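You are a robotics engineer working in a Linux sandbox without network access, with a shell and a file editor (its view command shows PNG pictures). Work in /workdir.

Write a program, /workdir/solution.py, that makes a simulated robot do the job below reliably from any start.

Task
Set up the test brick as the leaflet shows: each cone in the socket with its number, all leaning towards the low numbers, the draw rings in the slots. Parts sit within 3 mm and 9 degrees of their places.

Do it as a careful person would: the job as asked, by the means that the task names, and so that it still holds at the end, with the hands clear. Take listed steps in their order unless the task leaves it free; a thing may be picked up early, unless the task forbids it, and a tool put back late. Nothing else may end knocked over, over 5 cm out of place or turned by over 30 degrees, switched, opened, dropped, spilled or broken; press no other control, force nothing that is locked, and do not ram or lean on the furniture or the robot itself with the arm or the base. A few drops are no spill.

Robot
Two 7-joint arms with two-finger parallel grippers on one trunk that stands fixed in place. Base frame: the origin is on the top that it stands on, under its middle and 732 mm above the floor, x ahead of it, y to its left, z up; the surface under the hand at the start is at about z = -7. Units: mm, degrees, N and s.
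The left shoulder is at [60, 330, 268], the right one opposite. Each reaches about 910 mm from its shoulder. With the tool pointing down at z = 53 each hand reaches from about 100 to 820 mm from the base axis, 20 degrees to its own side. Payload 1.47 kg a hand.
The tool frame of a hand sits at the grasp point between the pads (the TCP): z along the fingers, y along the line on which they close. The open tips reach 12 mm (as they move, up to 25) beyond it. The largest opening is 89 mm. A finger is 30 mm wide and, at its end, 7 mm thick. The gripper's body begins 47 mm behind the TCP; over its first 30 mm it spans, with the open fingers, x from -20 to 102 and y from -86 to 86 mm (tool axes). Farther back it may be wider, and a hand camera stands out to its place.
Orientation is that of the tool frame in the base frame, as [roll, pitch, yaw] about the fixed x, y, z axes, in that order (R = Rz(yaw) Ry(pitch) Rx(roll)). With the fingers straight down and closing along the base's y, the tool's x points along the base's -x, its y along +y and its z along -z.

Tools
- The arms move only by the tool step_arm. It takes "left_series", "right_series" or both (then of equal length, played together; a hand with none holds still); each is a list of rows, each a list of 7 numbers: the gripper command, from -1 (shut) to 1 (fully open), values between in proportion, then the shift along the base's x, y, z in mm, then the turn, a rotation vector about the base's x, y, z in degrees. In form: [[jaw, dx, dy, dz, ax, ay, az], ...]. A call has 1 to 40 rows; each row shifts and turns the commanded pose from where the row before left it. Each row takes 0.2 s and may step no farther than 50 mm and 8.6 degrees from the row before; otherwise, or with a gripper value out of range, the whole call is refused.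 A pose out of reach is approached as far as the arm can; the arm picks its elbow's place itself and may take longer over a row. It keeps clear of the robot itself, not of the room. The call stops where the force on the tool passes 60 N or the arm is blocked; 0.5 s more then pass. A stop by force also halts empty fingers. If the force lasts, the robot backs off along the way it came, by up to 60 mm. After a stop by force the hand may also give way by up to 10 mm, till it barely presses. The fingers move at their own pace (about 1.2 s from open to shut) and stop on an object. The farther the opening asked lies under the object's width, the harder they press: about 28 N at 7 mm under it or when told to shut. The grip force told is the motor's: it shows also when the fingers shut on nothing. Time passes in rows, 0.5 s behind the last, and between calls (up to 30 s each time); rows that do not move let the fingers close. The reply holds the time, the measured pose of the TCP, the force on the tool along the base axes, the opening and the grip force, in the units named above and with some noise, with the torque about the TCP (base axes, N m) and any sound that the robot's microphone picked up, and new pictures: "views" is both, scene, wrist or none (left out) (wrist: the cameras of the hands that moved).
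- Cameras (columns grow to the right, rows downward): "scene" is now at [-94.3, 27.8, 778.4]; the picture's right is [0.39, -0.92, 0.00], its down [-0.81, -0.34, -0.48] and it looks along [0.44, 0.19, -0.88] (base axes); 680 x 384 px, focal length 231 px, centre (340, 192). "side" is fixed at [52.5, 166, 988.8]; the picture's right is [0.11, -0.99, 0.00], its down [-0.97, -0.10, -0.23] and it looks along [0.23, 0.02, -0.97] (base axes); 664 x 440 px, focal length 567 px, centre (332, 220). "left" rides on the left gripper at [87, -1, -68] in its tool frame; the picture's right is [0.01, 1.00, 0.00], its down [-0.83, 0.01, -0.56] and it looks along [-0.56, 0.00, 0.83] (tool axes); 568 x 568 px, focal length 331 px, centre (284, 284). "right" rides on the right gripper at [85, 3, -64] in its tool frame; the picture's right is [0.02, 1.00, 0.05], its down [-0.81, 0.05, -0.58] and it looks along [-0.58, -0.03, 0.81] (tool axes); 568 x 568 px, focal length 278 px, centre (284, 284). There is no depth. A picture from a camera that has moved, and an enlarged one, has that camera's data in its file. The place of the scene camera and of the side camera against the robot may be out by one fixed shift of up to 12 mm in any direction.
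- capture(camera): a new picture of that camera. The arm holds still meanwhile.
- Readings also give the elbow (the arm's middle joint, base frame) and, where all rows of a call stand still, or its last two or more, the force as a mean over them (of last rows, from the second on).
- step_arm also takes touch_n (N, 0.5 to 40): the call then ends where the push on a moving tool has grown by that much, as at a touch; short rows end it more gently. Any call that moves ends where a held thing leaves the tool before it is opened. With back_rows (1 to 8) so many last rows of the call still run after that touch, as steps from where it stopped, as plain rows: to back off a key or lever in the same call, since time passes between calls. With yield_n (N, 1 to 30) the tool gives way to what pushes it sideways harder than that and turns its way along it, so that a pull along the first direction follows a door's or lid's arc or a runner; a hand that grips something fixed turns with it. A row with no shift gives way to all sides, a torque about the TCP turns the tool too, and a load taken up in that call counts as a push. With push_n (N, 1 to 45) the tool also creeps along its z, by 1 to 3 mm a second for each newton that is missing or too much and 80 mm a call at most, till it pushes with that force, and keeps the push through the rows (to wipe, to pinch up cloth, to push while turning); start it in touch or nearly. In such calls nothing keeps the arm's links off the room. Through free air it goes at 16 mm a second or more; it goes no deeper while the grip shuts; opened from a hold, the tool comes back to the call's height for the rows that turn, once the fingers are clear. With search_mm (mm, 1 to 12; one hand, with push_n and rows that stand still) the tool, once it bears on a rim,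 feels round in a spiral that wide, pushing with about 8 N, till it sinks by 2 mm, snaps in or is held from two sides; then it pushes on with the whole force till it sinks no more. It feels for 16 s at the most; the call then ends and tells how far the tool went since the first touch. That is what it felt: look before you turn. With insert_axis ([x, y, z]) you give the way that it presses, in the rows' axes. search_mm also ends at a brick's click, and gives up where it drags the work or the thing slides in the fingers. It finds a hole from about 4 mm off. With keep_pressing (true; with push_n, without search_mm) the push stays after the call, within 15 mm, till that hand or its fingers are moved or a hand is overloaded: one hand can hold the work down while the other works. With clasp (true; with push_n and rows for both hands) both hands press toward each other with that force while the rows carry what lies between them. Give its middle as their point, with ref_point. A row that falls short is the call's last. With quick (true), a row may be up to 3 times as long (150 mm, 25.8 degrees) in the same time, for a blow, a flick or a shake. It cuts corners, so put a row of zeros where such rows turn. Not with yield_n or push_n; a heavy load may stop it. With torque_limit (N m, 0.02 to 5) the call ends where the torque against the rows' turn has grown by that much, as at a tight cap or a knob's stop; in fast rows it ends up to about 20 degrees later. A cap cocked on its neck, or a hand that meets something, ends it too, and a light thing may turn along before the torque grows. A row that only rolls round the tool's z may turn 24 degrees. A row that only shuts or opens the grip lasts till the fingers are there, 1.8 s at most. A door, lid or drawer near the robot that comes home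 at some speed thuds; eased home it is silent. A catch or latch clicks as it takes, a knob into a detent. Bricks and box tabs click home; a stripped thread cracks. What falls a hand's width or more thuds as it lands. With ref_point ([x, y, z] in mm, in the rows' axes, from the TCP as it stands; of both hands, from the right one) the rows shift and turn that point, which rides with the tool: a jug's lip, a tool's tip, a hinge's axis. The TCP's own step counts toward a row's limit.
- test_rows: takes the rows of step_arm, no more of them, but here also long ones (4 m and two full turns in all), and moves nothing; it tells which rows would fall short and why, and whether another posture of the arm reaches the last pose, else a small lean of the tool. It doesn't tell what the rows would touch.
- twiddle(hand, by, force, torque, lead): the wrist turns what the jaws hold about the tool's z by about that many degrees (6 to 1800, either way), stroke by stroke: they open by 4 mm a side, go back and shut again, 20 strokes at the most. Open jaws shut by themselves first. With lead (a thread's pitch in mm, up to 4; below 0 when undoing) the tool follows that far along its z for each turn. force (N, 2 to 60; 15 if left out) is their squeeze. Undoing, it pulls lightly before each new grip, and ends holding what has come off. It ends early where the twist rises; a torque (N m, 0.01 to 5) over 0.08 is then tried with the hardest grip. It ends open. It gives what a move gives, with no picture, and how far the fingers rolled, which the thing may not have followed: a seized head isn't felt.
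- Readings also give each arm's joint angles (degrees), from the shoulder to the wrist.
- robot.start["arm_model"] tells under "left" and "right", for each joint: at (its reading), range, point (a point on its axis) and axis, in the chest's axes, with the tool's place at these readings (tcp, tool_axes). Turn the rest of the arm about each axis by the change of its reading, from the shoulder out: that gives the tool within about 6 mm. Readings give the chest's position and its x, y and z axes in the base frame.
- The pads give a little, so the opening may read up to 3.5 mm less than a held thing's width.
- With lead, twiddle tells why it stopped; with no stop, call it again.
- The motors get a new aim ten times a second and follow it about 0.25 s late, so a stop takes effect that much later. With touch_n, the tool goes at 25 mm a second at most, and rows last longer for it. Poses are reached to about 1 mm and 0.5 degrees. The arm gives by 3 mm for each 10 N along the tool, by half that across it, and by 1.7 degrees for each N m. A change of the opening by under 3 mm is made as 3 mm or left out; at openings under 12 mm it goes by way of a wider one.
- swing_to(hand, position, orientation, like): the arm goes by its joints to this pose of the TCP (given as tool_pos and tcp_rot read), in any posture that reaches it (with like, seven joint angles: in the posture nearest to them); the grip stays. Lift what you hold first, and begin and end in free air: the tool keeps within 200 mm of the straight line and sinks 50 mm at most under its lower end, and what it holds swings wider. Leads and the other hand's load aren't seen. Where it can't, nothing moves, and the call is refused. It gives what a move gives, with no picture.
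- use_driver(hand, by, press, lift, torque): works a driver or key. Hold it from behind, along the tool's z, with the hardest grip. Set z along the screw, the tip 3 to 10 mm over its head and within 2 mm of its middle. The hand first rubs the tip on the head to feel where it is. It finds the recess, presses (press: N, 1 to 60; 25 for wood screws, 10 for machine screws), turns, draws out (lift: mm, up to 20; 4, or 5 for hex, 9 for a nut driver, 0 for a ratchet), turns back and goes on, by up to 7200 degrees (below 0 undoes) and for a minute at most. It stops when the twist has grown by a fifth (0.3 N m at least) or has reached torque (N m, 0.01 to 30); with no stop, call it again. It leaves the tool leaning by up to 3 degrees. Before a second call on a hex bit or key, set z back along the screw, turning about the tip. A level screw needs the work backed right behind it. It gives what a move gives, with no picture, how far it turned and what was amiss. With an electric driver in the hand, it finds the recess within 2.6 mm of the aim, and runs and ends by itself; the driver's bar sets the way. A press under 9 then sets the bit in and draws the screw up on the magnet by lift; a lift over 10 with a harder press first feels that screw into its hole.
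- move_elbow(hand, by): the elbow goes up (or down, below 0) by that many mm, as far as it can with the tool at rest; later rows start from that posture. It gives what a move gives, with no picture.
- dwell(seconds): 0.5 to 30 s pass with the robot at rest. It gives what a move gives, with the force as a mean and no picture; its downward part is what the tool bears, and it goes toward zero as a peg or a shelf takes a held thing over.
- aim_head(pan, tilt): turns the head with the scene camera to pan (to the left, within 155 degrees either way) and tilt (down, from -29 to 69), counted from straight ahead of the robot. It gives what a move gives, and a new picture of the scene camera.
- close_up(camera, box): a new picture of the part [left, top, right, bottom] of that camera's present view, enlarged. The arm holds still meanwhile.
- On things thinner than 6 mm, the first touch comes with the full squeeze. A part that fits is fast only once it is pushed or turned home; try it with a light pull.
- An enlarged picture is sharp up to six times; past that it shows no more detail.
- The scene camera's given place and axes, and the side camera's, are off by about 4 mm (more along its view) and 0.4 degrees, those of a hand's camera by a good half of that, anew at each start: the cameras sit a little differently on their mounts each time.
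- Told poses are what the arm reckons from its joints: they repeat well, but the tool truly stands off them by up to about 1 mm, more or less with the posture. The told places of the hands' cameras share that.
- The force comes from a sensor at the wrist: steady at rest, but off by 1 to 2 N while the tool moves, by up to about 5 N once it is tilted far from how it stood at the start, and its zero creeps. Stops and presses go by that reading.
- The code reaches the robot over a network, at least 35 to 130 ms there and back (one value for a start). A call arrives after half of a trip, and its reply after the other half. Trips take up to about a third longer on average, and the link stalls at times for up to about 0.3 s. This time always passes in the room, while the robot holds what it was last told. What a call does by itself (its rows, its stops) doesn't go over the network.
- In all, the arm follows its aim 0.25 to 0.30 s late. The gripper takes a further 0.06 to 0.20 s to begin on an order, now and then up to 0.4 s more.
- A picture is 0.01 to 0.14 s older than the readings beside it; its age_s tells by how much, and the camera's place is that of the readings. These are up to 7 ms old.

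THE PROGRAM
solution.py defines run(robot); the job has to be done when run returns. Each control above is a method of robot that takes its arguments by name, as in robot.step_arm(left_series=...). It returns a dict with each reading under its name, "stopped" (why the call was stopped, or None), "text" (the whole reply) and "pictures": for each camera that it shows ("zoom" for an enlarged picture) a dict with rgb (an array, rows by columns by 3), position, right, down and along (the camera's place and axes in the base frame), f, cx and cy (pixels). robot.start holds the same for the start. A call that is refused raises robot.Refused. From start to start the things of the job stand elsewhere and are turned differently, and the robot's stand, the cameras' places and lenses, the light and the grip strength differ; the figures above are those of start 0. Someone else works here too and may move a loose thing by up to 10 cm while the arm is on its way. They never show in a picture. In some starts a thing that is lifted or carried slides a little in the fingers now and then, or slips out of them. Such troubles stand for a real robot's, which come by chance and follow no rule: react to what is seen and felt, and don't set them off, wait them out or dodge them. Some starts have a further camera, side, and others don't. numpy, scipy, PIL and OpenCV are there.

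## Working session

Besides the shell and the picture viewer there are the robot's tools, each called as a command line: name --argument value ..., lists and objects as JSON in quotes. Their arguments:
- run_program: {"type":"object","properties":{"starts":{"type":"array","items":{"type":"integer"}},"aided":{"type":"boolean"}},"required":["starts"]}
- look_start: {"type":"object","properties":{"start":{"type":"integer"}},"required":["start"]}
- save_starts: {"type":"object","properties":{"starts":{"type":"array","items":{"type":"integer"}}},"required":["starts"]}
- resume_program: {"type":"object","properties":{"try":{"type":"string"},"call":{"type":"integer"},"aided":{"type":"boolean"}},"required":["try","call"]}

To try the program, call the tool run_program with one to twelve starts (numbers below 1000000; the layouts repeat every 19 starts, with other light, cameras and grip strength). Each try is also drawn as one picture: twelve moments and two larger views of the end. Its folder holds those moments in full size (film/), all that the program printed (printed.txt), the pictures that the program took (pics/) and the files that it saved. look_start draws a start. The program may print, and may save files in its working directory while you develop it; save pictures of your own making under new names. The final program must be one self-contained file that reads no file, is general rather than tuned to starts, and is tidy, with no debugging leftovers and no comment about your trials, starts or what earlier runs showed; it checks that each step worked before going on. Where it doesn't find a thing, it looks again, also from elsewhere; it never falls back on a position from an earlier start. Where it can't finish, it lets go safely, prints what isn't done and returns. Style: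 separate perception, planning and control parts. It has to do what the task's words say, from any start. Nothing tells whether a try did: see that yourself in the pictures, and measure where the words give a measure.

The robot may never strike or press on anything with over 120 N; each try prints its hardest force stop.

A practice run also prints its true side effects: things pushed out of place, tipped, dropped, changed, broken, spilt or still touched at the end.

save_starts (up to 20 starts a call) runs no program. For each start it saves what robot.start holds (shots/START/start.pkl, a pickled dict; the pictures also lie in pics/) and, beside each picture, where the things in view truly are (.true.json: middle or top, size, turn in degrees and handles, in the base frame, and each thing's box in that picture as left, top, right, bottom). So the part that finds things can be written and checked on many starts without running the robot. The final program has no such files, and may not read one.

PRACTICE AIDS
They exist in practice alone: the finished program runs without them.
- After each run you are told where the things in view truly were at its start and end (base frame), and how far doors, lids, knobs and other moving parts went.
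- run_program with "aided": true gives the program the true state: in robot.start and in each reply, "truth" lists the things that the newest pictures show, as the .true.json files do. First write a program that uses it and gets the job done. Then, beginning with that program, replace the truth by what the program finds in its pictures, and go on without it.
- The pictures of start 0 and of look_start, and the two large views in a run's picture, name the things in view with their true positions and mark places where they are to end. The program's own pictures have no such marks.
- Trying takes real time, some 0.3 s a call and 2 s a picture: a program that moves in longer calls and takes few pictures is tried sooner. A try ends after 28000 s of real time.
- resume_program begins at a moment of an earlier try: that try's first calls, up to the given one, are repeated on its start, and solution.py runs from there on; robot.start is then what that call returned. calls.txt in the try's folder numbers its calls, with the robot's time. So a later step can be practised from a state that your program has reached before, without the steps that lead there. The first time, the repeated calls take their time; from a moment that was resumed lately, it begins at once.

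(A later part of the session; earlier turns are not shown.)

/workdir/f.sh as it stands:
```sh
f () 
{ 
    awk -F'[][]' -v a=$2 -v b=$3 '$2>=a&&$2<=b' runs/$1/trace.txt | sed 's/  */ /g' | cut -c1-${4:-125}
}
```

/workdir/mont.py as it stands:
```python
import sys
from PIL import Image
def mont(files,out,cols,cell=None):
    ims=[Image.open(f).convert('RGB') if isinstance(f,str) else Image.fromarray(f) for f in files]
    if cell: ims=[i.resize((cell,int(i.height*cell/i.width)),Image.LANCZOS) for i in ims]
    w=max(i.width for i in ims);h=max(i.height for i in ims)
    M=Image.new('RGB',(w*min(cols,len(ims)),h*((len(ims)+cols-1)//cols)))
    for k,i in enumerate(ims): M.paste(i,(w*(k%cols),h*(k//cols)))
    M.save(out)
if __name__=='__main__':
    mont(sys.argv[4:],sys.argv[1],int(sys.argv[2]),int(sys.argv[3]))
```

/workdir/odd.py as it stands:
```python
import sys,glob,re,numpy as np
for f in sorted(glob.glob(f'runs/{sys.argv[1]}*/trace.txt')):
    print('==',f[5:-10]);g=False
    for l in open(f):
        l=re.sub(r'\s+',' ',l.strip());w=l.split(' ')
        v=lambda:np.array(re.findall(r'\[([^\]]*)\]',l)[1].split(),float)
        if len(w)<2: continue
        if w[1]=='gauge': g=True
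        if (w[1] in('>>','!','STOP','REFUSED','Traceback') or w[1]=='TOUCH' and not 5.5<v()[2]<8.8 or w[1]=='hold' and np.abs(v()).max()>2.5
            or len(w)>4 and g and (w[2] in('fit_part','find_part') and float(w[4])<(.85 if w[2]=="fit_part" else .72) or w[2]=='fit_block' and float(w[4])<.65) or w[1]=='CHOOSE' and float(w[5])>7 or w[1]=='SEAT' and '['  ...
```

View /workdir/runs/020_start51/film.png

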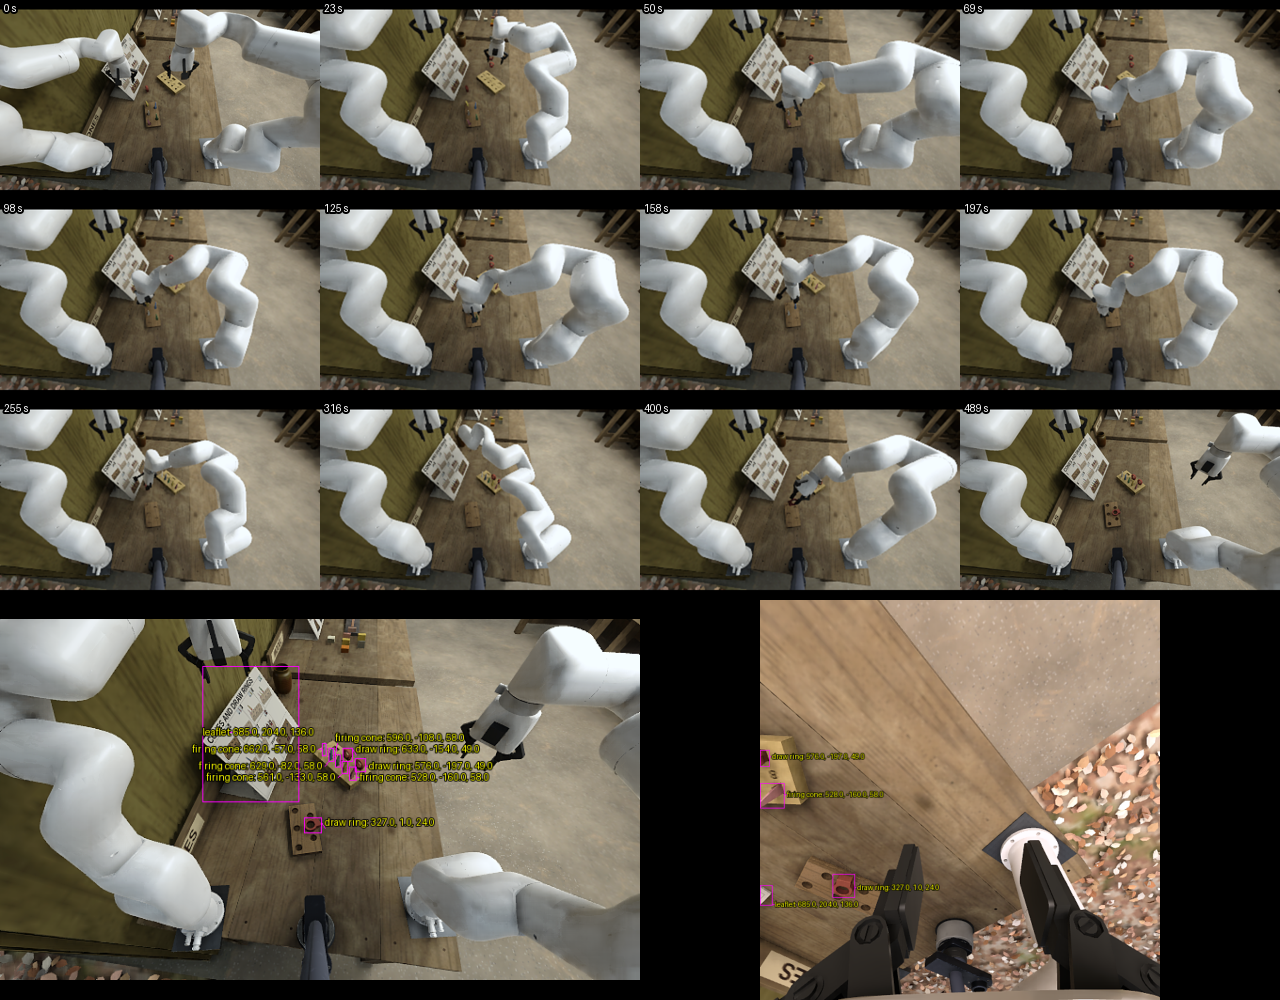

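```bash
cd /workdir && export OMP_NUM_THREADS=1; python odd.py 020_start115 | cut -c1-200; python odd.py 020_start116 | cut -c1-200; . ./f.sh; f 020_start51 232 250 150; f 020_start51 318 327 150; grep -n "fit_block brick" runs/020_start55/trace.txt | sed 's/  */ /g' | cut -c1-130 | head -20
```

```text
== 020_start115
[28] track_block fit_block holder 0.38 [199.9 -92.6 5.7] yaw -74.1 tilt 0.0 ERR [-11.1 -2.6 -1.3] -0.1 t0
[87] >> the right arm has no clear way
[144] >> the right arm has no clear way
[145] >> the right arm has no clear way
[145] >> the right arm has no clear way
[158] CHOOSE cone 10 left 7.14 0.00 11.19 [-73.5 490. 61.3 0. 4.4 89.4] [-47.6 630.9 75.5 0.1 -4.8 -89.2]
[204] >> the right arm has no clear way
[255] >> the right arm has no clear way
[259] CHOOSE cone 12 left 7.01 0.00 11.14 [-72.5 405.7 62. -3.4 6.6 -62.3] [-47.2 711.2 76. -6.2 -3.9 29.6]
[259] REFUSED swing_to it found no way there; nothing moved
[390] >> All cones and rings sit in the brick.
== 020_start116
[27] track_block fit_block holder 0.22 [569.4 318.7 9.1] yaw -151.5 tilt 0.0 ERR [-27.6 8.7 2.1] 0.5 t0
[35] spot_part find_part ring 0.71 [187.3 38.3 27.7] yaw 72.4 tilt 0.0 ERR [-15.7 10.3 0.7] -0.6 t0
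[37] spot_part find_part ring 0.70 [187.3 38.2 27.7] yaw 72.4 tilt 0.0 ERR [-15.7 10.2 0.7] -0.6 t0
[38] spot_part find_part ring 0.65 [435. 94.8 27.7] yaw 87.0 tilt 0.0 ERR [-24. 9.8 0.7] -2.0 t0
[114] hold [-1.6 -1.1 0.3 2.8 -0.8 0.4] 11.20
[141] hold [-1.5 3. 1.5 -4.4 -1.1 0.6] 10.80
[226] >> ring 1 cannot be found
[239] track_block fit_block holder 0.63 [594.8 307.5 9.1] yaw -151.9 tilt 0.0
[246] recognise fit_part ring 0.03 [376.2 232.1 20.9] yaw 27.4 tilt 77.7 ERR [-82.8 147.1 -6.1] -61.6 t0
[246] recognise fit_part ring 0.04 [375.6 233.4 21.8] yaw 26.4 tilt 76.1 ERR [-83.4 148.4 -5.2] -62.6 t0
[247] CHOOSE ring 2 left 9.76 2.68 15.21 [-30.5 463.8 47.1 -31.3 -17.8 -60.3] [-47.9 382.5 68.6 24.2 26.6 137.7]
[310] recognise fit_part cone 0.82 [376.7 43.1 58.9] yaw -87.4 tilt 0.7 ERR [-0.3 -0.9 0.9] 2.6 t0
[326] STOP stopped in row 6 (left hand): the held thing left the tool; the commanded pose is now the measured one
[326] >> ring 1 slipped out of the fingers
[331] spot_part find_part ring 0.68 [125.5 202.1 7.6] yaw -11.5 tilt 90.0 ERR [-0.5 -0.9 1.6] -6.5 t91
[334] track_block fit_block holder 0.17 [596.4 307.7 9.1] yaw -152.1 tilt 0.0
[337] CHOOSE ring 1 left 27.23 4.59 44.11 [-60.6 135.5 30. 13.4 21.1 -32.5] [ -0.4 516.6 48.4 0.7 25. -1.5]
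[343] recognise fit_part ring 0.84 [126.2 201.9 6.7] yaw -5.0 tilt 90.0 ERR [ 0.2 -1.1 0.7] 0.0 t91
[356] see_hold fit_part ring 0.46 [588.9 326.7 152.6] yaw 88.4 tilt 105.9 ERR [ 1.9 -1.3 -5.4] 0.4 t91
[356] see_hold fit_part ring 0.23 [584.2 327.1 142. ] yaw 88.0 tilt 86.9 ERR [ -2.8 -0.9 -16. ] 0.0 t91
[366] CHOOSE ring 1 left 17.40 12.55 44.11 [ -0.2 506.7 42.3 -1.9 -68. -1.9] [-26.1 306.7 70.4 -10.1 20.5 26.3]
[383] see_hold fit_part ring 0.84 [316.7 195.3 178.7] yaw 90.3 tilt 3.8 ERR [ 0.7 -0.7 0.7] 0.3 t4
[383] see_hold fit_part ring 0.43 [309. 195.1 173.9] yaw 89.8 tilt 22.0 ERR [-7. -0.9 -4.1] -0.2 t4
[383] hold [-1.5 -0.6 0.7 1.3 -3. -0.5] 44.00
[396] SEAT cone 11 True [0.9 5.5]
[396] recognise fit_part ring 0.83 [317.7 125. 49.3] yaw 89.1 tilt 0.9 ERR [-0.3 0. 0.3] -0.9 t0
[398] >> All cones and rings sit in the brick.
[232] blobs [[273, 288]]
[232] spot_part find_part ring 0.95 [ 913.6 -162.6 25. ] yaw -106.4 tilt 0.0 ERR [ 0.6 -0.6 -1. ] -0.4 t0
[232] CHOOSE ring 1 right 13.78 9.48 44.42 [ 11.5 859.2 38.8 -26.1 -49.5 -27.8] [ 52.9 438.3 57.4 -37.8 41.3 -137.5]
[233] grip 64.42 64.90 [ 0.5 -0.2 -0.7]
[236] recognise fit_part ring 0.97 [ 913. -161.9 25.2] yaw -106.4 tilt 0.0 ERR [ 0. 0.1 -0.8] -0.4 t0
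[239] recognise fit_part ring 0.94 [ 912.4 -161.8 25.4] yaw -106.4 tilt 0.0 ERR [-0.6 0.2 -0.6] -0.4 t0
[243] settle [-0.6 0.1 -0.4 0.2 0.2 0.1]
[244] grip 0.00 43.90 [ 0.5 -0.3 -0.9]
[248] track_block fit_block holder 0.73 [323.3 27.4 6.6] yaw 5.2 tilt 0.0 ERR [ 0.3 -0.6 -0.4] -0.8 t0
[249] see_hold fit_part ring 0.32 [326.2 7.3 174.8] yaw -174.7 tilt 2.7 ERR [ 1.2 -0.7 19.8] 7.3 t36
[249] see_hold fit_part ring 0.47 [326.5 7.3 171.8] yaw -176.9 tilt 5.5 ERR [ 1.5 -0.7 16.8] 5.1 t36
[249] see_hold fit_part ring 0.50 [327.2 2.1 167. ] yaw -178.4 tilt 14.2 ERR [ 2.2 -5.9 12. ] 3.6 t36
[249] see_hold fit_part ring 0.50 [327.7 -0.4 157.6] yaw -178.2 tilt 14.3 ERR [ 2.7 -8.4 2.6] 3.8 t36
[249] see_hold fit_part ring 0.50 [327.8 -0.8 156.3] yaw -178.0 tilt 14.3 ERR [ 2.8 -8.8 1.3] 4.0 t36
[249] hold [ 0. 0. 0. 0. -0. 0.] 42.80
[321] track_block fit_block holder 0.83 [323. 28.2 6. ] yaw 5.6 tilt 0.0 ERR [ 0. 0.2 -1. ] -0.4 t0
[322] align fit_block holder 0.86 [323. 28.2 5.4] yaw 5.5 tilt 0.0 ERR [-0. 0.2 -1.6] -0.5 t0
[322] recognise fit_part ring 0.30 [324.9 7.4 42.4] yaw -143.0 tilt 0.7 ERR [-2.1 6.4 18.4] 16.0 t91
[322] recognise fit_part ring 0.39 [327.5 7.4 41.7] yaw -139.2 tilt 3.0 ERR [ 0.5 6.4 17.7] 19.8 t91
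[322] blobs [[294, 262]]
[323] blobs [[269, 279]]
[323] spot_part find_part ring 0.88 [317.1 -1.9 5.5] yaw 20.0 tilt 90.0 ERR [ -9.9 -2.9 -18.5] -1.0 t91
[323] >> there is no way to take ring 1
[326] track_block fit_block holder 0.92 [322.8 28.2 5.4] yaw 5.6 tilt 0.0 ERR [-0.2 0.2 -1.6] -0.4 t0
[327] align fit_block holder 0.89 [322.8 28.2 5.1] yaw 5.5 tilt 0.0 ERR [-0.2 0.2 -1.9] -0.5 t0
[327] recognise fit_part ring 0.85 [316. -1.6 5.2] yaw 20.2 tilt 90.4 ERR [-11. -2.6 -18.8] -0.8 t91
[327] >> there is no way to take ring 1
7:[10] track_block fit_block brick 0.46 [428.8 -49.1 10.8] yaw -15.3 tilt 0.0 ERR [-0.2 -3.1 -5.2] -0.3 t0
10:[15] track_block fit_block brick 0.49 [428.1 -48.4 10.8] yaw -15.1 tilt 0.0 ERR [-0.9 -2.4 -5.2] -0.1 t0
13:[20] track_block fit_block brick 0.53 [426. -43.1 10.9] yaw -15.3 tilt 0.0 ERR [-3. 2.9 -5.1] -0.3 t0
48:[50] track_block fit_block brick 0.87 [428.2 -45.9 17.6] yaw -15.3 tilt 0.0 ERR [-0.8 0.1 1.6] -0.3 t0
51:[54] align fit_block brick 0.86 [428.7 -46.1 16.8] yaw -15.3 tilt 0.0 ERR [-0.3 -0.1 0.8] -0.3 t0
56:[59] align fit_block brick 0.89 [428.9 -45.6 16.6] yaw -15.4 tilt 0.0 ERR [-0.1 0.4 0.6] -0.4 t0
65:[76] track_block fit_block brick 0.81 [428.9 -45.3 16.6] yaw -15.1 tilt 0.0 ERR [-0.1 0.7 0.6] -0.1 t0
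68:[80] align fit_block brick 0.89 [429. -45.6 16.6] yaw -15.2 tilt 0.0 ERR [0. 0.4 0.6] -0.2 t0
73:[85] align fit_block brick 0.85 [430.1 -44.5 16.8] yaw -15.5 tilt 0.0 ERR [0.1 0.5 0.8] -0.5 t0
82:[102] track_block fit_block brick 0.85 [429.4 -44.8 16.8] yaw -15.5 tilt 0.0 ERR [-0.6 0.2 0.8] -0.5 t0
85:[106] align fit_block brick 0.83 [429.9 -44.6 16.5] yaw -15.3 tilt 0.0 ERR [-0.1 0.4 0.5] -0.3 t0
90:[111] align fit_block brick 0.86 [430.2 -44.3 16.6] yaw -15.5 tilt 0.0 ERR [0.2 0.7 0.6] -0.5 t0
99:[127] track_block fit_block brick 0.86 [430.5 -44.3 16.6] yaw -15.4 tilt 0.0 ERR [0.5 0.7 0.6] -0.4 t0
102:[131] align fit_block brick 0.85 [430.5 -44.4 16.3] yaw -15.4 tilt 0.0 ERR [0.5 0.6 0.3] -0.4 t0
107:[138] align fit_block brick 0.86 [431.6 -43.5 16.5] yaw -15.4 tilt 0.0 ERR [0.6 0.5 0.5] -0.4 t0
116:[154] track_block fit_block brick 0.69 [431.6 -43.9 16.5] yaw -15.6 tilt 0.0 ERR [0.6 0.1 0.5] -0.6 t0
119:[158] align fit_block brick 0.77 [431.8 -43.6 16.6] yaw -15.4 tilt 0.0 ERR [0.8 0.4 0.6] -0.4 t0
124:[163] align fit_block brick 0.77 [432.9 -43.5 17.1] yaw -15.3 tilt 0.0 ERR [ 0.9 -0.5 1.1] -0.3 t0
136:[182] track_block fit_block brick 0.92 [433.1 -43.3 17.1] yaw -15.3 tilt 0.0 ERR [ 1.1 -0.3 1.1] -0.3 t0
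139:[186] align fit_block brick 0.94 [432.7 -43.6 16.7] yaw -15.3 tilt 0.0 ERR [ 0.7 -0.6 0.7] -0.3 t0
```

```bash
cd /workdir && export OMP_NUM_THREADS=1; python show.py 020_51:238 020_51:241 020_51:242 020_51:249 020_51:272 2>&1 | tail -3; tail -5 show.py; cat dev.py | head -40
```

```text
        if x[0]=='-': continue
        r,n,*fn=x.split(':');r=glob.glob('runs/'+r.replace('_','_start'))[0]
        for c in replay.cases(r):
            if c['n']==int(n) and c['fn'] not in('find_blobs','measure_block') and (not fn or c['fn']==fn[0]): ims.append(overlay(c,'-r' in sys.argv))
    mont(ims,'v/a.png',3 if len(ims)>4 else 2,480 if len(ims)>4 else 568)
import numpy as np, cv2, pickle, json, glob, os
from PIL import Image
from mont import mont
def truth(s):
    th={}
    for f in glob.glob(f'shots/{s}/pics/*.true.json'):
        for t in json.load(open(f))['things']:
            th[(t['name'],tuple(t['centre']))]=t
    return list(th.values())
def start(s): return pickle.load(open(f'shots/{s}/start.pkl','rb'))
def loadpic(f):
    f=f.rsplit('.',1)[0] if f.endswith(('.png','.json')) else f
    d=json.load(open(f+'.json'))
    for k in ('position','right','down','along'): d[k]=np.array(d[k])
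    d['rgb']=np.array(Image.open(f+'.png').convert('RGB'));return d
def proj(p,X):
    d=np.asarray(X,float)-p['position']; z=d@p['along']
    return np.stack([p['cx']+p['f']*(d@p['right'])/z,p['cy']+p['f']*(d@p['down'])/z],-1)
def rect(p,o,u,v,W,H):
    j,i=np.meshgrid((np.arange(W)+.5)/W,(np.arange(H)+.5)/H)
    X=o+j[...,None]*u+i[...,None]*v
    q=(proj(p,X)-.5).astype(np.float32)
    return cv2.remap(p['rgb'],q[...,0],q[...,1],cv2.INTER_CUBIC)
def Rz(a):
    a=np.radians(a);return np.array([[np.cos(a),-np.sin(a),0],[np.sin(a),np.cos(a),0],[0,0,1]])
from scipy.spatial.transform import Rotation as Rot
def grid(im,x0,y0,ppm,step,sy=-1):
    im=im.copy();H,W=im.shape[:2]
    for x in np.arange(np.ceil(x0/step)*step,x0+W/ppm,step):
        u=int((x-x0)*ppm);im[::4,u]=(0,255,255);cv2.putText(im,str(int(x)),(u+1,10),0,.33,(255,255,0),1)
    for k in range(-1000,1000):
        y=k*step;v=int((y-y0)*ppm*sy)
        if 0<=v<H: im[v,::4]=(0,255,255);cv2.putText(im,str(int(y)),(0,v-1),0,.33,(255,255,0),1)
    return im
def tool(rd,h): return np.array(rd[h+'_tool_pos']),Rot.from_euler('xyz',rd[h+'_tcp_rot'],degrees=True).as_matrix()
def draw(s,pose,im=None,k=1):
    import lib
    im=np.ascontiguousarray(s.view.rgb.astype(np.uint8)) if im is None else im
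    if k>1 and im.shape[1]==s.view.size[0]: im=cv2.resize(im,None,fx=k,fy=k,interpolation=cv2.INTER_CUBIC)
    if not len(s.points): return im
```

View /workdir/v/a.png

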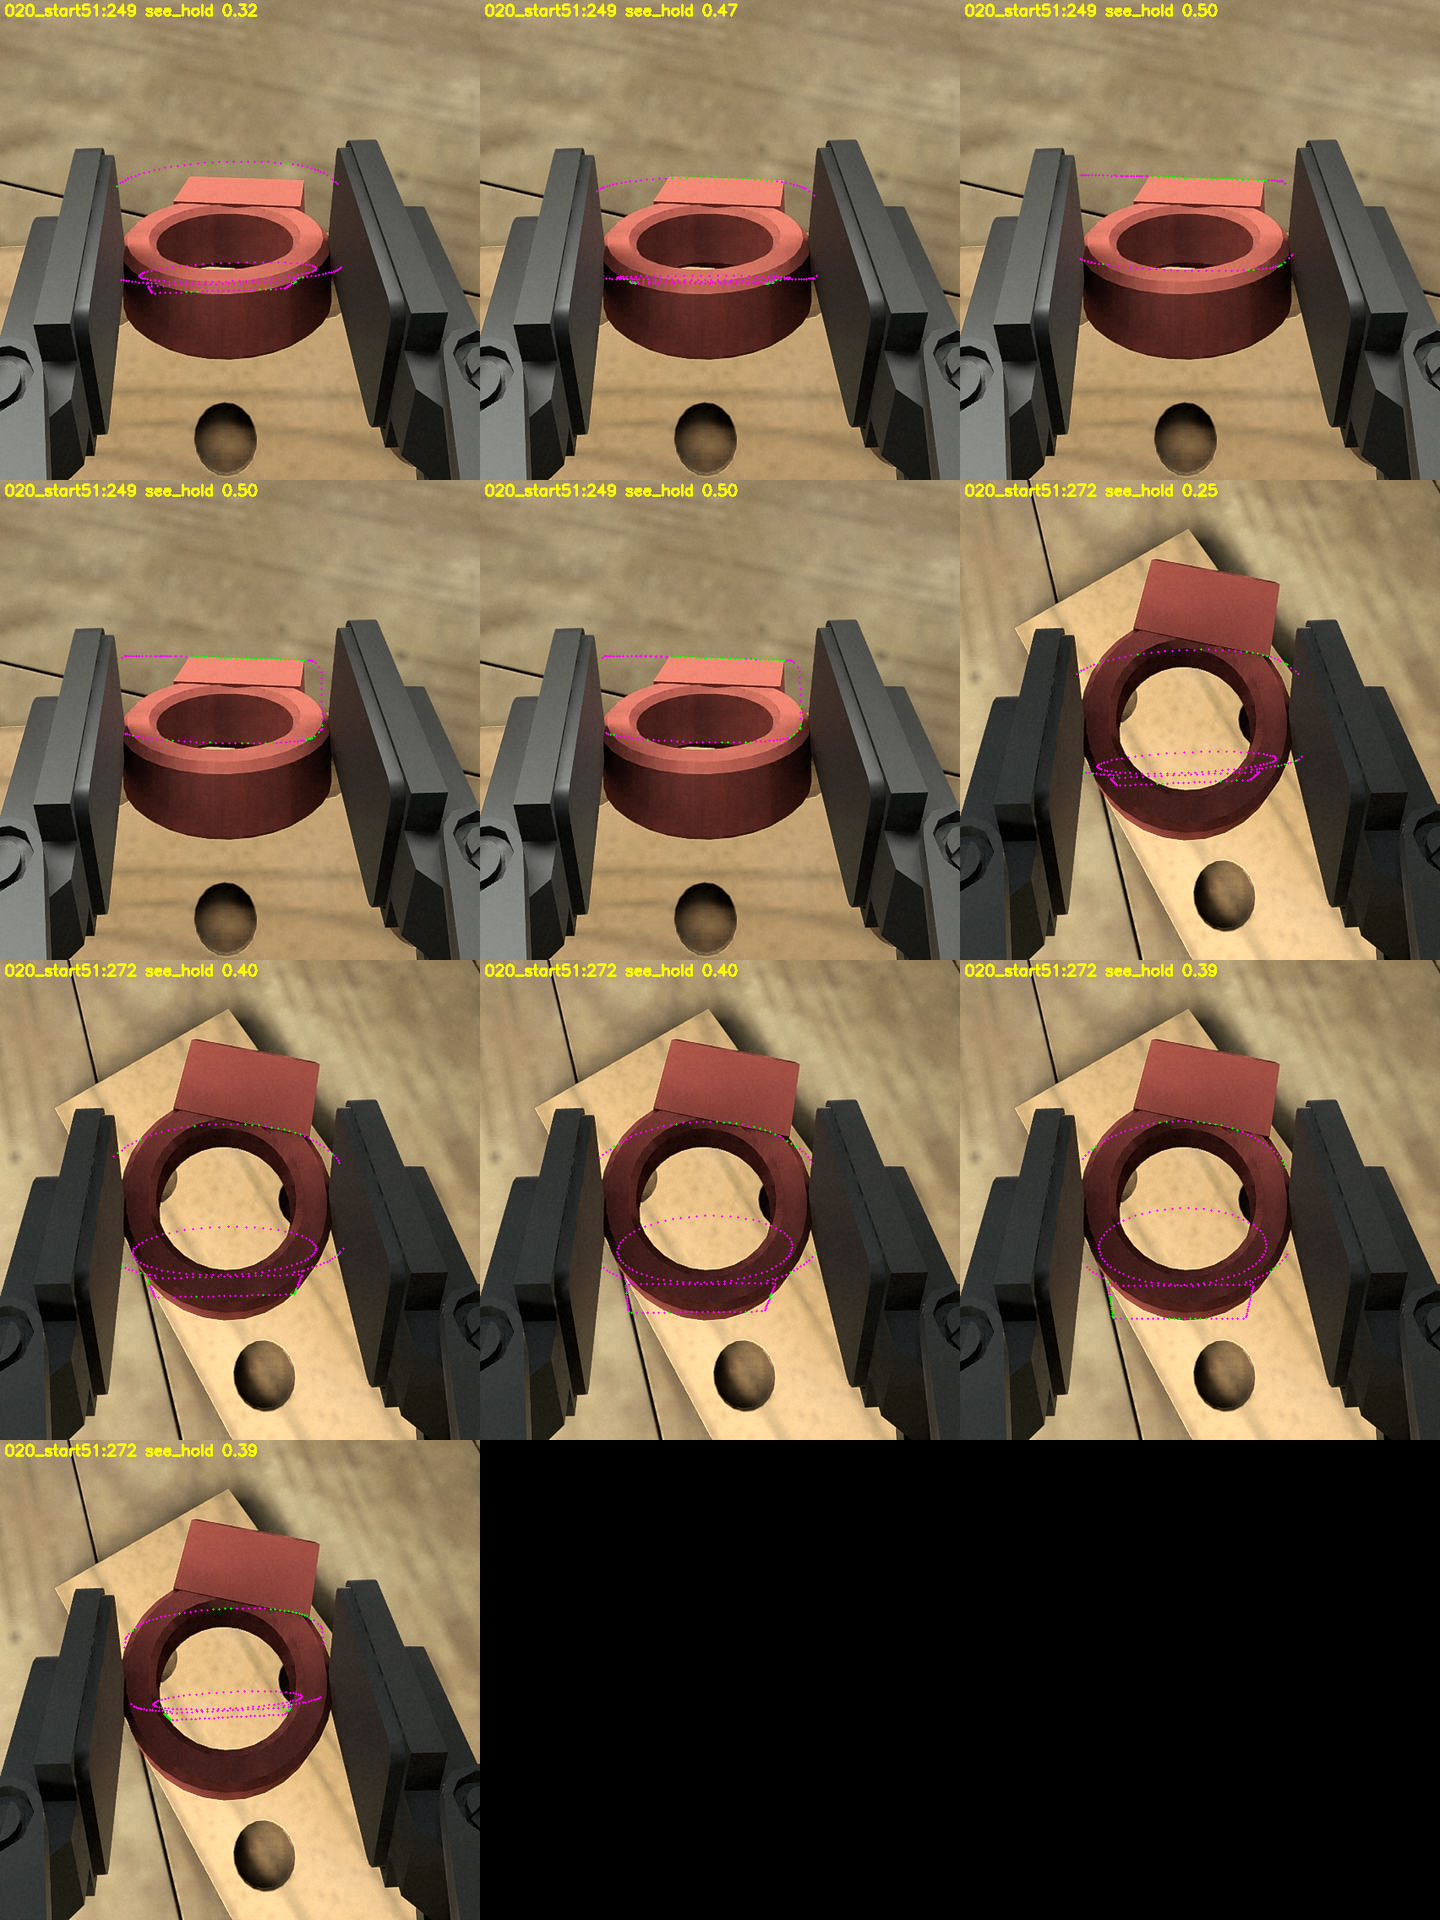

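```bash
cd /workdir && . ./f.sh; f 020_start116 20 85 140 | grep -v hole; f 020_start116 205 247 140;
```

```text
[21] track_block fit_block brick 0.49 [348.4 130.5 10.8] yaw -90.1 tilt 0.0 ERR [ 1.4 2.5 -4.2] -0.1 t0
[21] find_blocks brick [0.77, 0.39, 0.36, 0.33] [350.4 127.2 10.9] yaw -90.1 tilt 0.0 ERR [ 3.4 -0.8 -4.1] -0.1 t0
[22] find_blocks brick [0.66, 0.45, 0.32, 0.27] [350.6 127. 10.8] yaw -90.1 tilt 0.0 ERR [ 3.6 -1. -4.2] -0.1 t0
[23] measure_kit measure_block brick 0.81 [347.3 127.6 16. ] yaw -90.1 tilt 0.0 ERR [ 0.3 -0.4 1. ] -0.1 t0
[23] gauge 0.05 1.0070 [([230.0, 114.0, 32.0], [-2.0, 31.0])]
[27] track_block fit_block holder 0.22 [569.4 318.7 9.1] yaw -151.5 tilt 0.0 ERR [-27.6 8.7 2.1] 0.5 t0
[27] find_blocks holder [0.67, 0.24, 0.19, 0.14] [597. 308.8 9.1] yaw -151.8 tilt 0.0 ERR [-0. -1.2 2.1] 0.2 t0
[28] find_blocks holder [0.72, 0.23, 0.16, 0.15] [597.1 308.7 9.1] yaw -151.9 tilt 0.0 ERR [ 0.1 -1.3 2.1] 0.1 t0
[32] track_block fit_block holder 0.81 [596.9 309. 9.1] yaw -151.9 tilt 0.0 ERR [-0.1 -1. 2.1] 0.1 t0
[34] blobs [[342, 230], [290, 270], [332, 153]]
[35] blobs [[330, 206]]
[35] spot_part find_part ring 0.71 [187.3 38.3 27.7] yaw 72.4 tilt 0.0 ERR [-15.7 10.3 0.7] -0.6 t0
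[36] blobs [[335, 191]]
[36] spot_part find_part ring 0.78 [ 69.3 157.8 27.7] yaw 89.3 tilt 0.0 ERR [-13.7 7.8 0.7] -0.7 t0
[36] blobs [[342, 230], [332, 153]]
[37] blobs [[330, 206]]
[37] spot_part find_part ring 0.70 [187.3 38.2 27.7] yaw 72.4 tilt 0.0 ERR [-15.7 10.2 0.7] -0.6 t0
[38] blobs [[336, 202], [70, 40]]
[38] spot_part find_part ring 0.65 [435. 94.8 27.7] yaw 87.0 tilt 0.0 ERR [-24. 9.8 0.7] -2.0 t0
[38] blobs [[342, 230], [332, 153]]
[39] blobs [[330, 206]]
[39] spot_part find_part ring 0.73 [187.4 38.3 27.7] yaw -107.6 tilt 0.0 ERR [-15.6 10.3 0.7] -0.6 t0
[40] blobs [[384, 92], [253, 215], [306, 103]]
[41] blobs [[331, 218]]
[41] spot_part find_part ring 0.86 [ 92.5 156.1 27.6] yaw 90.2 tilt 0.0 ERR [9.5 6.1 0.6] 0.2 t0
[41] CHOOSE cone 8 left 2.57 0.00 11.72 [ -9.4 487.2 67.8 -0.1 -7.3 89. ] [-19.2 336.8 81.6 -5.5 4.8 -41. ]
[42] grip 31.72 32.00 [0.1 0.1 0. ]
[45] recognise fit_part cone 0.94 [547.5 252.3 45.5] yaw 52.6 tilt 0.0 ERR [0.5 0.3 1.5] -0.4 t0
[49] recognise fit_part cone 0.99 [547.4 253. 45.6] yaw 53.0 tilt 0.0 ERR [0.4 1. 1.6] 0.0 t0
[53] settle [ 0.3 -0.5 1. -0. -0. -0.1]
[54] grip 0.00 10.80 [ 0. -0.1 0.1]
[58] track_block fit_block brick 0.84 [347.6 128.6 16. ] yaw -90.2 tilt 0.0 ERR [0.6 0.6 1. ] -0.2 t0
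[59] see_hold fit_part cone 0.99 [372.4 213.6 187. ] yaw -90.0 tilt 1.2 ERR [ 0.4 -1.4 1. ] 0.0 t0
[59] hold [-1.1 0. 0.1 0. -1. -0.6] 10.80
[62] align fit_block brick 0.93 [347.3 128.1 15.2] yaw -90.1 tilt 0.0 ERR [0.3 0.1 0.2] -0.1 t0
[62] see_hold fit_part cone 0.99 [373.8 214.4 87.5] yaw -90.2 tilt 0.1 ERR [ 0.8 -0.6 1.5] 0.8 t1
[62] hold [-0.1 -0.1 0.1 -0. -0.1 -0.3] 10.80
[64] TOUCH True [ 0.6 0. 8. -0.1 0.1 -0.1] [0.3 0.4 0.3] 
[65] grip 22.30 22.00 [0. 0.1 0. ]
[67] align fit_block brick 0.92 [347.7 127.9 15. ] yaw -90.2 tilt 0.0 ERR [ 0.7 -0.1 -0. ] -0.2 t0
[67] recognise fit_part cone 0.97 [373.4 214. 58.3] yaw -91.0 tilt 0.4 ERR [ 0.4 -0. 0.3] -1.0 t0
[67] SEAT cone 8 True [0.5 0.8]
[68] CHOOSE cone 9 left 2.63 0.00 11.72 [ -0.7 619.3 67.8 -2.4 6.9 -70.7] [-25.6 353. 80.6 -6. 4.2 -34.7]
[69] grip 31.72 32.00 [ 0.1 0.3 -0.3]
[73] recognise fit_part cone 0.96 [674.3 317.5 45.5] yaw -97.7 tilt 0.0 ERR [ 0.3 -1.5 1.5] -0.7 t0
[78] recognise fit_part cone 0.96 [674.7 317. 45.1] yaw -96.7 tilt 0.0 ERR [ 0.7 -2. 1.1] 0.3 t0
[82] settle [-0. -0.2 -0.1 0.1 0.2 0.5]
[83] grip 0.00 11.20 [0.1 0.3 0.2]
[206] blobs [[131, 136], [255, 260]]
[207] blobs [[277, 274]]
[207] spot_part find_part ring 0.89 [ 83.4 149.9 27.6] yaw 89.9 tilt 0.0 ERR [ 0.4 -0.1 0.6] -0.1 t0
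[208] blobs [[298, 262]]
[208] spot_part find_part ring 0.95 [203.1 27.2 27.7] yaw -107.2 tilt 0.0 ERR [ 0.1 -0.8 0.7] -0.2 t0
[209] blobs [[289, 270]]
[210] blobs [[337, 188]]
[210] spot_part find_part ring 0.77 [ 69.3 157.9 27.7] yaw 89.3 tilt 0.0 ERR [-13.7 7.9 0.7] -0.7 t0
[213] blobs [[59, 38], [250, 257]]
[214] blobs [[274, 275]]
[214] spot_part find_part ring 0.93 [ 83.1 150.3 27.6] yaw 89.9 tilt 0.0 ERR [0.1 0.3 0.6] -0.1 t0
[215] blobs [[167, 93]]
[215] spot_part find_part ring 0.93 [202.7 27.6 27.8] yaw 73.0 tilt 0.0 ERR [-0.3 -0.4 0.8] -0.0 t0
[218] blobs [[248, 270]]
[219] blobs [[294, 257]]
[219] spot_part find_part ring 0.92 [ 83.5 149.2 27.5] yaw -90.0 tilt 0.0 ERR [ 0.5 -0.8 0.5] -0.0 t0
[222] blobs [[409, 199], [274, 259]]
[223] blobs [[264, 283]]
[223] spot_part find_part ring 0.90 [ 82.8 150.2 27.8] yaw -90.0 tilt 0.0 ERR [-0.2 0.2 0.8] -0.0 t0
[224] blobs [[252, 279]]
[224] spot_part find_part ring 0.86 [202.5 27.4 27.6] yaw -107.2 tilt 0.0 ERR [-0.5 -0.6 0.6] -0.2 t0
[225] blobs [[290, 270], [334, 155]]
[226] blobs [[334, 188]]
[226] spot_part find_part ring 0.77 [ 69.4 157.9 27.7] yaw 89.5 tilt 0.0 ERR [-13.6 7.9 0.7] -0.5 t0
[226] >> ring 1 cannot be found
[229] blobs [[435, 131], [276, 259]]
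[230] blobs [[266, 283]]
[230] spot_part find_part ring 0.92 [ 83. 150.1 27.5] yaw -90.1 tilt 0.0 ERR [0. 0.1 0.5] -0.1 t0
[231] blobs [[255, 293]]
[231] spot_part find_part ring 0.83 [202.8 27.5 27.5] yaw -107.2 tilt 0.0 ERR [-0.2 -0.5 0.5] -0.2 t0
[234] track_block fit_block brick 0.82 [350. 127.5 15.3] yaw -90.0 tilt 0.0 ERR [1. 0.5 0.3] 0.0 t0
[234] track_block fit_block holder 0.82 [596.3 308.7 9.1] yaw -151.8 tilt 0.0
[234] blobs [[265, 256], [84, 216]]
[235] blobs [[267, 277]]
[235] spot_part find_part ring 0.90 [ 83.3 150. 27.6] yaw -89.9 tilt 0.0 ERR [ 0.3 -0. 0.6] 0.1 t0
[236] blobs [[280, 245]]
[236] spot_part find_part ring 0.93 [203.3 27.4 27.9] yaw 73.0 tilt 0.0 ERR [ 0.3 -0.6 0.9] 0.0 t0
[239] track_block fit_block holder 0.63 [594.8 307.5 9.1] yaw -151.9 tilt 0.0
[239] blobs [[253, 260]]
[240] blobs [[266, 285]]
[240] spot_part find_part ring 0.99 [ 83.1 149.3 27.7] yaw 90.1 tilt 0.0 ERR [ 0.1 -0.7 0.7] 0.1 t0
[241] blobs [[334, 154], [285, 170]]
[242] blobs [[616, 103], [338, 189]]
[242] spot_part find_part ring 0.77 [376.1 233.6 20.8] yaw 27.9 tilt 77.3 ERR [-82.9 148.6 -6.2] -61.1 t0
[245] track_block fit_block brick 0.87 [349.8 126.4 15.3] yaw -90.2 tilt 0.0 ERR [ 0.8 -0.6 0.3] -0.2 t0
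[245] track_block fit_block holder 0.67 [596.2 308.1 9.1] yaw -151.9 tilt 0.0 ERR [ 0.2 -1.9 2.1] 0.1 t0
[246] align fit_block brick 0.93 [349.8 126.3 15.5] yaw -90.1 tilt 0.0 ERR [ 0.8 -0.7 0.5] -0.1 t0
[246] recognise fit_part ring 0.03 [376.2 232.1 20.9] yaw 27.4 tilt 77.7 ERR [-82.8 147.1 -6.1] -61.6 t0
[246] recognise fit_part ring 0.04 [375.6 233.4 21.8] yaw 26.4 tilt 76.1 ERR [-83.4 148.4 -5.2] -62.6 t0
[246] blobs [[154, 33]]
[247] blobs [[277, 86], [333, 58]]
[247] spot_part find_part ring 0.89 [459.4 84.6 27.6] yaw -90.8 tilt 0.0 ERR [ 0.4 -0.4 0.6] 0.2 t0
[247] CHOOSE ring 2 left 9.76 2.68 15.21 [-30.5 463.8 47.1 -31.3 -17.8 -60.3] [-47.9 382.5 68.6 24.2 26.6 137.7]
```

```bash
cd /workdir && . ./f.sh; f 020_start115 66 100 140 | grep -v hole; f 020_start115 125 160 140 | grep -v "recog\|grip"; f 020_start116 337 384 130 | grep -v "blobs\|grip"
```

```text
[66] grip 22.40 22.70 [0. 0.5 0.2]
[68] align fit_block brick 0.86 [ 470.6 -157.2 13.4] yaw -47.2 tilt 0.0 ERR [-0.4 -0.2 -0.6] -0.2 t0
[68] recognise fit_part cone 0.96 [432.9 -80.3 54.5] yaw -47.5 tilt 0.3 ERR [-0.1 -0.3 -0.5] -0.5 t0
[68] SEAT cone 8 True [0.2 0.4]
[69] CHOOSE cone 9 right 3.65 0.00 11.14 [ 62.9 351.5 62.7 7. 2.1 16.6] [ 29.6 459.8 76.9 -5. 5.3 133.2]
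[72] grip 31.14 31.40 [ 0.1 0. -0.1]
[77] recognise fit_part cone 0.99 [214. -18.6 40.3] yaw -134.4 tilt 0.0 ERR [-1. -0.6 -1.7] 0.6 t0
[81] recognise fit_part cone 0.96 [213.8 -19.1 40.4] yaw -134.3 tilt 0.0 ERR [-1.2 -1.1 -1.6] 0.7 t0
[85] settle [ 0.9 0.6 0.3 -0.1 0. 0.1]
[86] grip 0.00 10.90 [ 0. 0.5 -0.1]
[87] >> the right arm has no clear way
[93] track_block fit_block holder 0.80 [211. -91.5 5.7] yaw -73.6 tilt 0.0 ERR [ 0. -1.5 -1.3] 0.4 t0
[94] see_hold fit_part cone 0.99 [233.8 -84.4 183.4] yaw -13.6 tilt 0.5 ERR [ 0.8 -0.4 -1.6] 0.4 t0
[94] hold [ 0.1 -0.1 -0.3 0.6 -0.1 -0.2] 10.90
[97] align fit_block holder 0.96 [210.3 -91.1 5.6] yaw -73.5 tilt 0.0 ERR [-0.7 -1.1 -1.4] 0.5 t0
[97] see_hold fit_part cone 0.99 [235. -84.3 68. ] yaw -13.5 tilt 0.2 ERR [ 1. -0.3 -2. ] 0.5 t0
[97] hold [ 0.4 0.2 -0. -0. 0.1 -0. ] 10.90
[126] TOUCH True [ 1.1 0.6 6.2 0.1 -0.2 0.2] [ 0.4 -0.4 -0.4] 
[129] align fit_block brick 0.89 [ 471. -156.2 13.1] yaw -46.8 tilt 0.0 ERR [-0. -0.2 -0.9] 0.2 t0
[129] SEAT cone 9 True [0.3 0.1]
[130] CHOOSE cone 10 right 6.93 2.68 11.14 [ 51.2 241.7 57.9 35.5 9.2 92.3] [ 23.8 481.8 71.9 18.7 31.5 137. ]
[142] settle [ 1.2 0.1 0.2 -0.1 0. -0.1]
[144] >> the right arm has no clear way
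[145] >> the right arm has no clear way
[145] >> the right arm has no clear way
[148] track_block fit_block holder 0.99 [211. -90.7 5.6] yaw -73.7 tilt 0.0 ERR [ 0. -0.7 -1.4] 0.3 t0
[149] see_hold fit_part cone 0.98 [ 199. -139.1 182.9] yaw 107.2 tilt 1.1 ERR [ 1. -0.1 -0.1] 0.2 t1
[149] hold [ 0.2 -0. 0. 1.1 0.1 0.3] 10.20
[152] align fit_block holder 0.96 [210.8 -90.1 5.3] yaw -73.7 tilt 0.0 ERR [-0.2 -0.1 -1.7] 0.3 t0
[152] see_hold fit_part cone 0.98 [ 198.4 -137.6 68.2] yaw 106.5 tilt 0.2 ERR [ 0.4 -0.6 -0.8] 0.5 t0
[152] hold [ 0.2 -0.1 -0.1 0.1 -0. -0.1] 10.20
[154] TOUCH True [-0.2 0.6 8.3 0.2 -0.1 0.1] [-0.2 -0.9 -0.4] 
[157] align fit_block holder 0.94 [210.9 -90.1 5.3] yaw -73.7 tilt 0.0 ERR [-0.1 -0.1 -1.7] 0.3 t0
[158] CHOOSE cone 10 left 7.14 0.00 11.19 [-73.5 490. 61.3 0. 4.4 89.4] [-47.6 630.9 75.5 0.1 -4.8 -89.2]
[337] spot_part find_part ring 0.76 [125.7 201.5 7.9] yaw -3.1 tilt 90.0 ERR [-0.3 -1.5 1.9] 1.9 t91
[337] CHOOSE ring 1 left 27.23 4.59 44.11 [-60.6 135.5 30. 13.4 21.1 -32.5] [ -0.4 516.6 48.4 0.7 25. -1.5]
[343] recognise fit_part ring 0.84 [126.2 201.9 6.7] yaw -5.0 tilt 90.0 ERR [ 0.2 -1.1 0.7] 0.0 t91
[346] recognise fit_part ring 0.85 [126.1 202.4 6.3] yaw -4.9 tilt 90.0 ERR [ 0.1 -0.6 0.3] 0.1 t91
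[350] settle [ 0.2 -0.7 -0.7 0. 0.1 -0.1]
[355] track_block fit_block holder 0.88 [598.1 309.8 9.1] yaw -152.2 tilt 0.0 ERR [ 2.1 -0.2 2.1] -0.2 t0
[356] see_hold fit_part ring 0.89 [587.1 327. 158. ] yaw 87.7 tilt 90.9 ERR [ 0.1 -1. -0. ] -0.3 t91
[356] see_hold fit_part ring 0.89 [587.1 327. 158. ] yaw 87.7 tilt 90.9 ERR [ 0.1 -1. -0. ] -0.3 t91
[356] see_hold fit_part ring 0.89 [587.1 327. 158. ] yaw 87.7 tilt 90.9 ERR [ 0.1 -1. -0. ] -0.3 t91
[356] see_hold fit_part ring 0.46 [588.9 326.7 152.6] yaw 88.4 tilt 105.9 ERR [ 1.9 -1.3 -5.4] 0.4 t91
[356] see_hold fit_part ring 0.23 [584.2 327.1 142. ] yaw 88.0 tilt 86.9 ERR [ -2.8 -0.9 -16. ] 0.0 t91
[356] hold [ 0.1 -0.7 -0.5 0.5 0.9 -0.1] 44.00
[359] align fit_block holder 0.86 [597.2 309.3 7.7] yaw -152.1 tilt 0.0 ERR [ 1.2 -0.7 0.7] -0.1 t0
[359] see_hold fit_part ring 0.91 [588.3 326.7 43.7] yaw 87.5 tilt 89.6 ERR [-0.7 -1.3 -0.3] -0.5 t90
[359] hold [-0.4 1. 0.2 0.1 -0.2 0.1] 44.00
[362] TOUCH True [ 0.3 -0.1 6.7 0.4 -0.2 0.1] [-0.4 0.7 0.6] 
[365] align fit_block holder 0.92 [596.9 309.2 7.3] yaw -152.0 tilt 0.0 ERR [ 0.9 -0.8 0.3] 0.0 t0
[365] recognise fit_part ring 0.91 [587.9 327.2 24.3] yaw 88.0 tilt 90.9 ERR [-0.1 -0.8 0.3] 0.0 t91
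[366] CHOOSE ring 1 left 17.40 12.55 44.11 [ -0.2 506.7 42.3 -1.9 -68. -1.9] [-26.1 306.7 70.4 -10.1 20.5 26.3]
[371] recognise fit_part ring 0.88 [587.4 326.7 24.5] yaw 88.3 tilt 90.7 ERR [-0.6 -1.3 0.5] 0.3 t91
[376] recognise fit_part ring 0.86 [587.4 326.8 24.7] yaw 88.3 tilt 90.7 ERR [-0.6 -1.2 0.7] 0.3 t91
[377] settle [-0.1 0.1 -0.2 -0. -0.3 0.2]
[382] track_block fit_block brick 0.90 [350.6 125.5 15.6] yaw -90.0 tilt 0.0 ERR [ 0.6 -0.5 0.6] -0.0 t0
[383] see_hold fit_part ring 0.86 [316.6 195.3 178.7] yaw 90.0 tilt 3.5 ERR [ 0.6 -0.7 0.7] 0.0 t4
[383] see_hold fit_part ring 0.86 [316.7 195.3 178.7] yaw 90.1 tilt 3.8 ERR [ 0.7 -0.7 0.7] 0.1 t4
[383] see_hold fit_part ring 0.86 [316.7 195.3 178.7] yaw 90.1 tilt 3.8 ERR [ 0.7 -0.7 0.7] 0.1 t4
[383] see_hold fit_part ring 0.84 [316.7 195.3 178.7] yaw 90.3 tilt 3.8 ERR [ 0.7 -0.7 0.7] 0.3 t4
[383] see_hold fit_part ring 0.43 [309. 195.1 173.9] yaw 89.8 tilt 22.0 ERR [-7. -0.9 -4.1] -0.2 t4
[383] hold [-1.5 -0.6 0.7 1.3 -3. -0.5] 44.00
```

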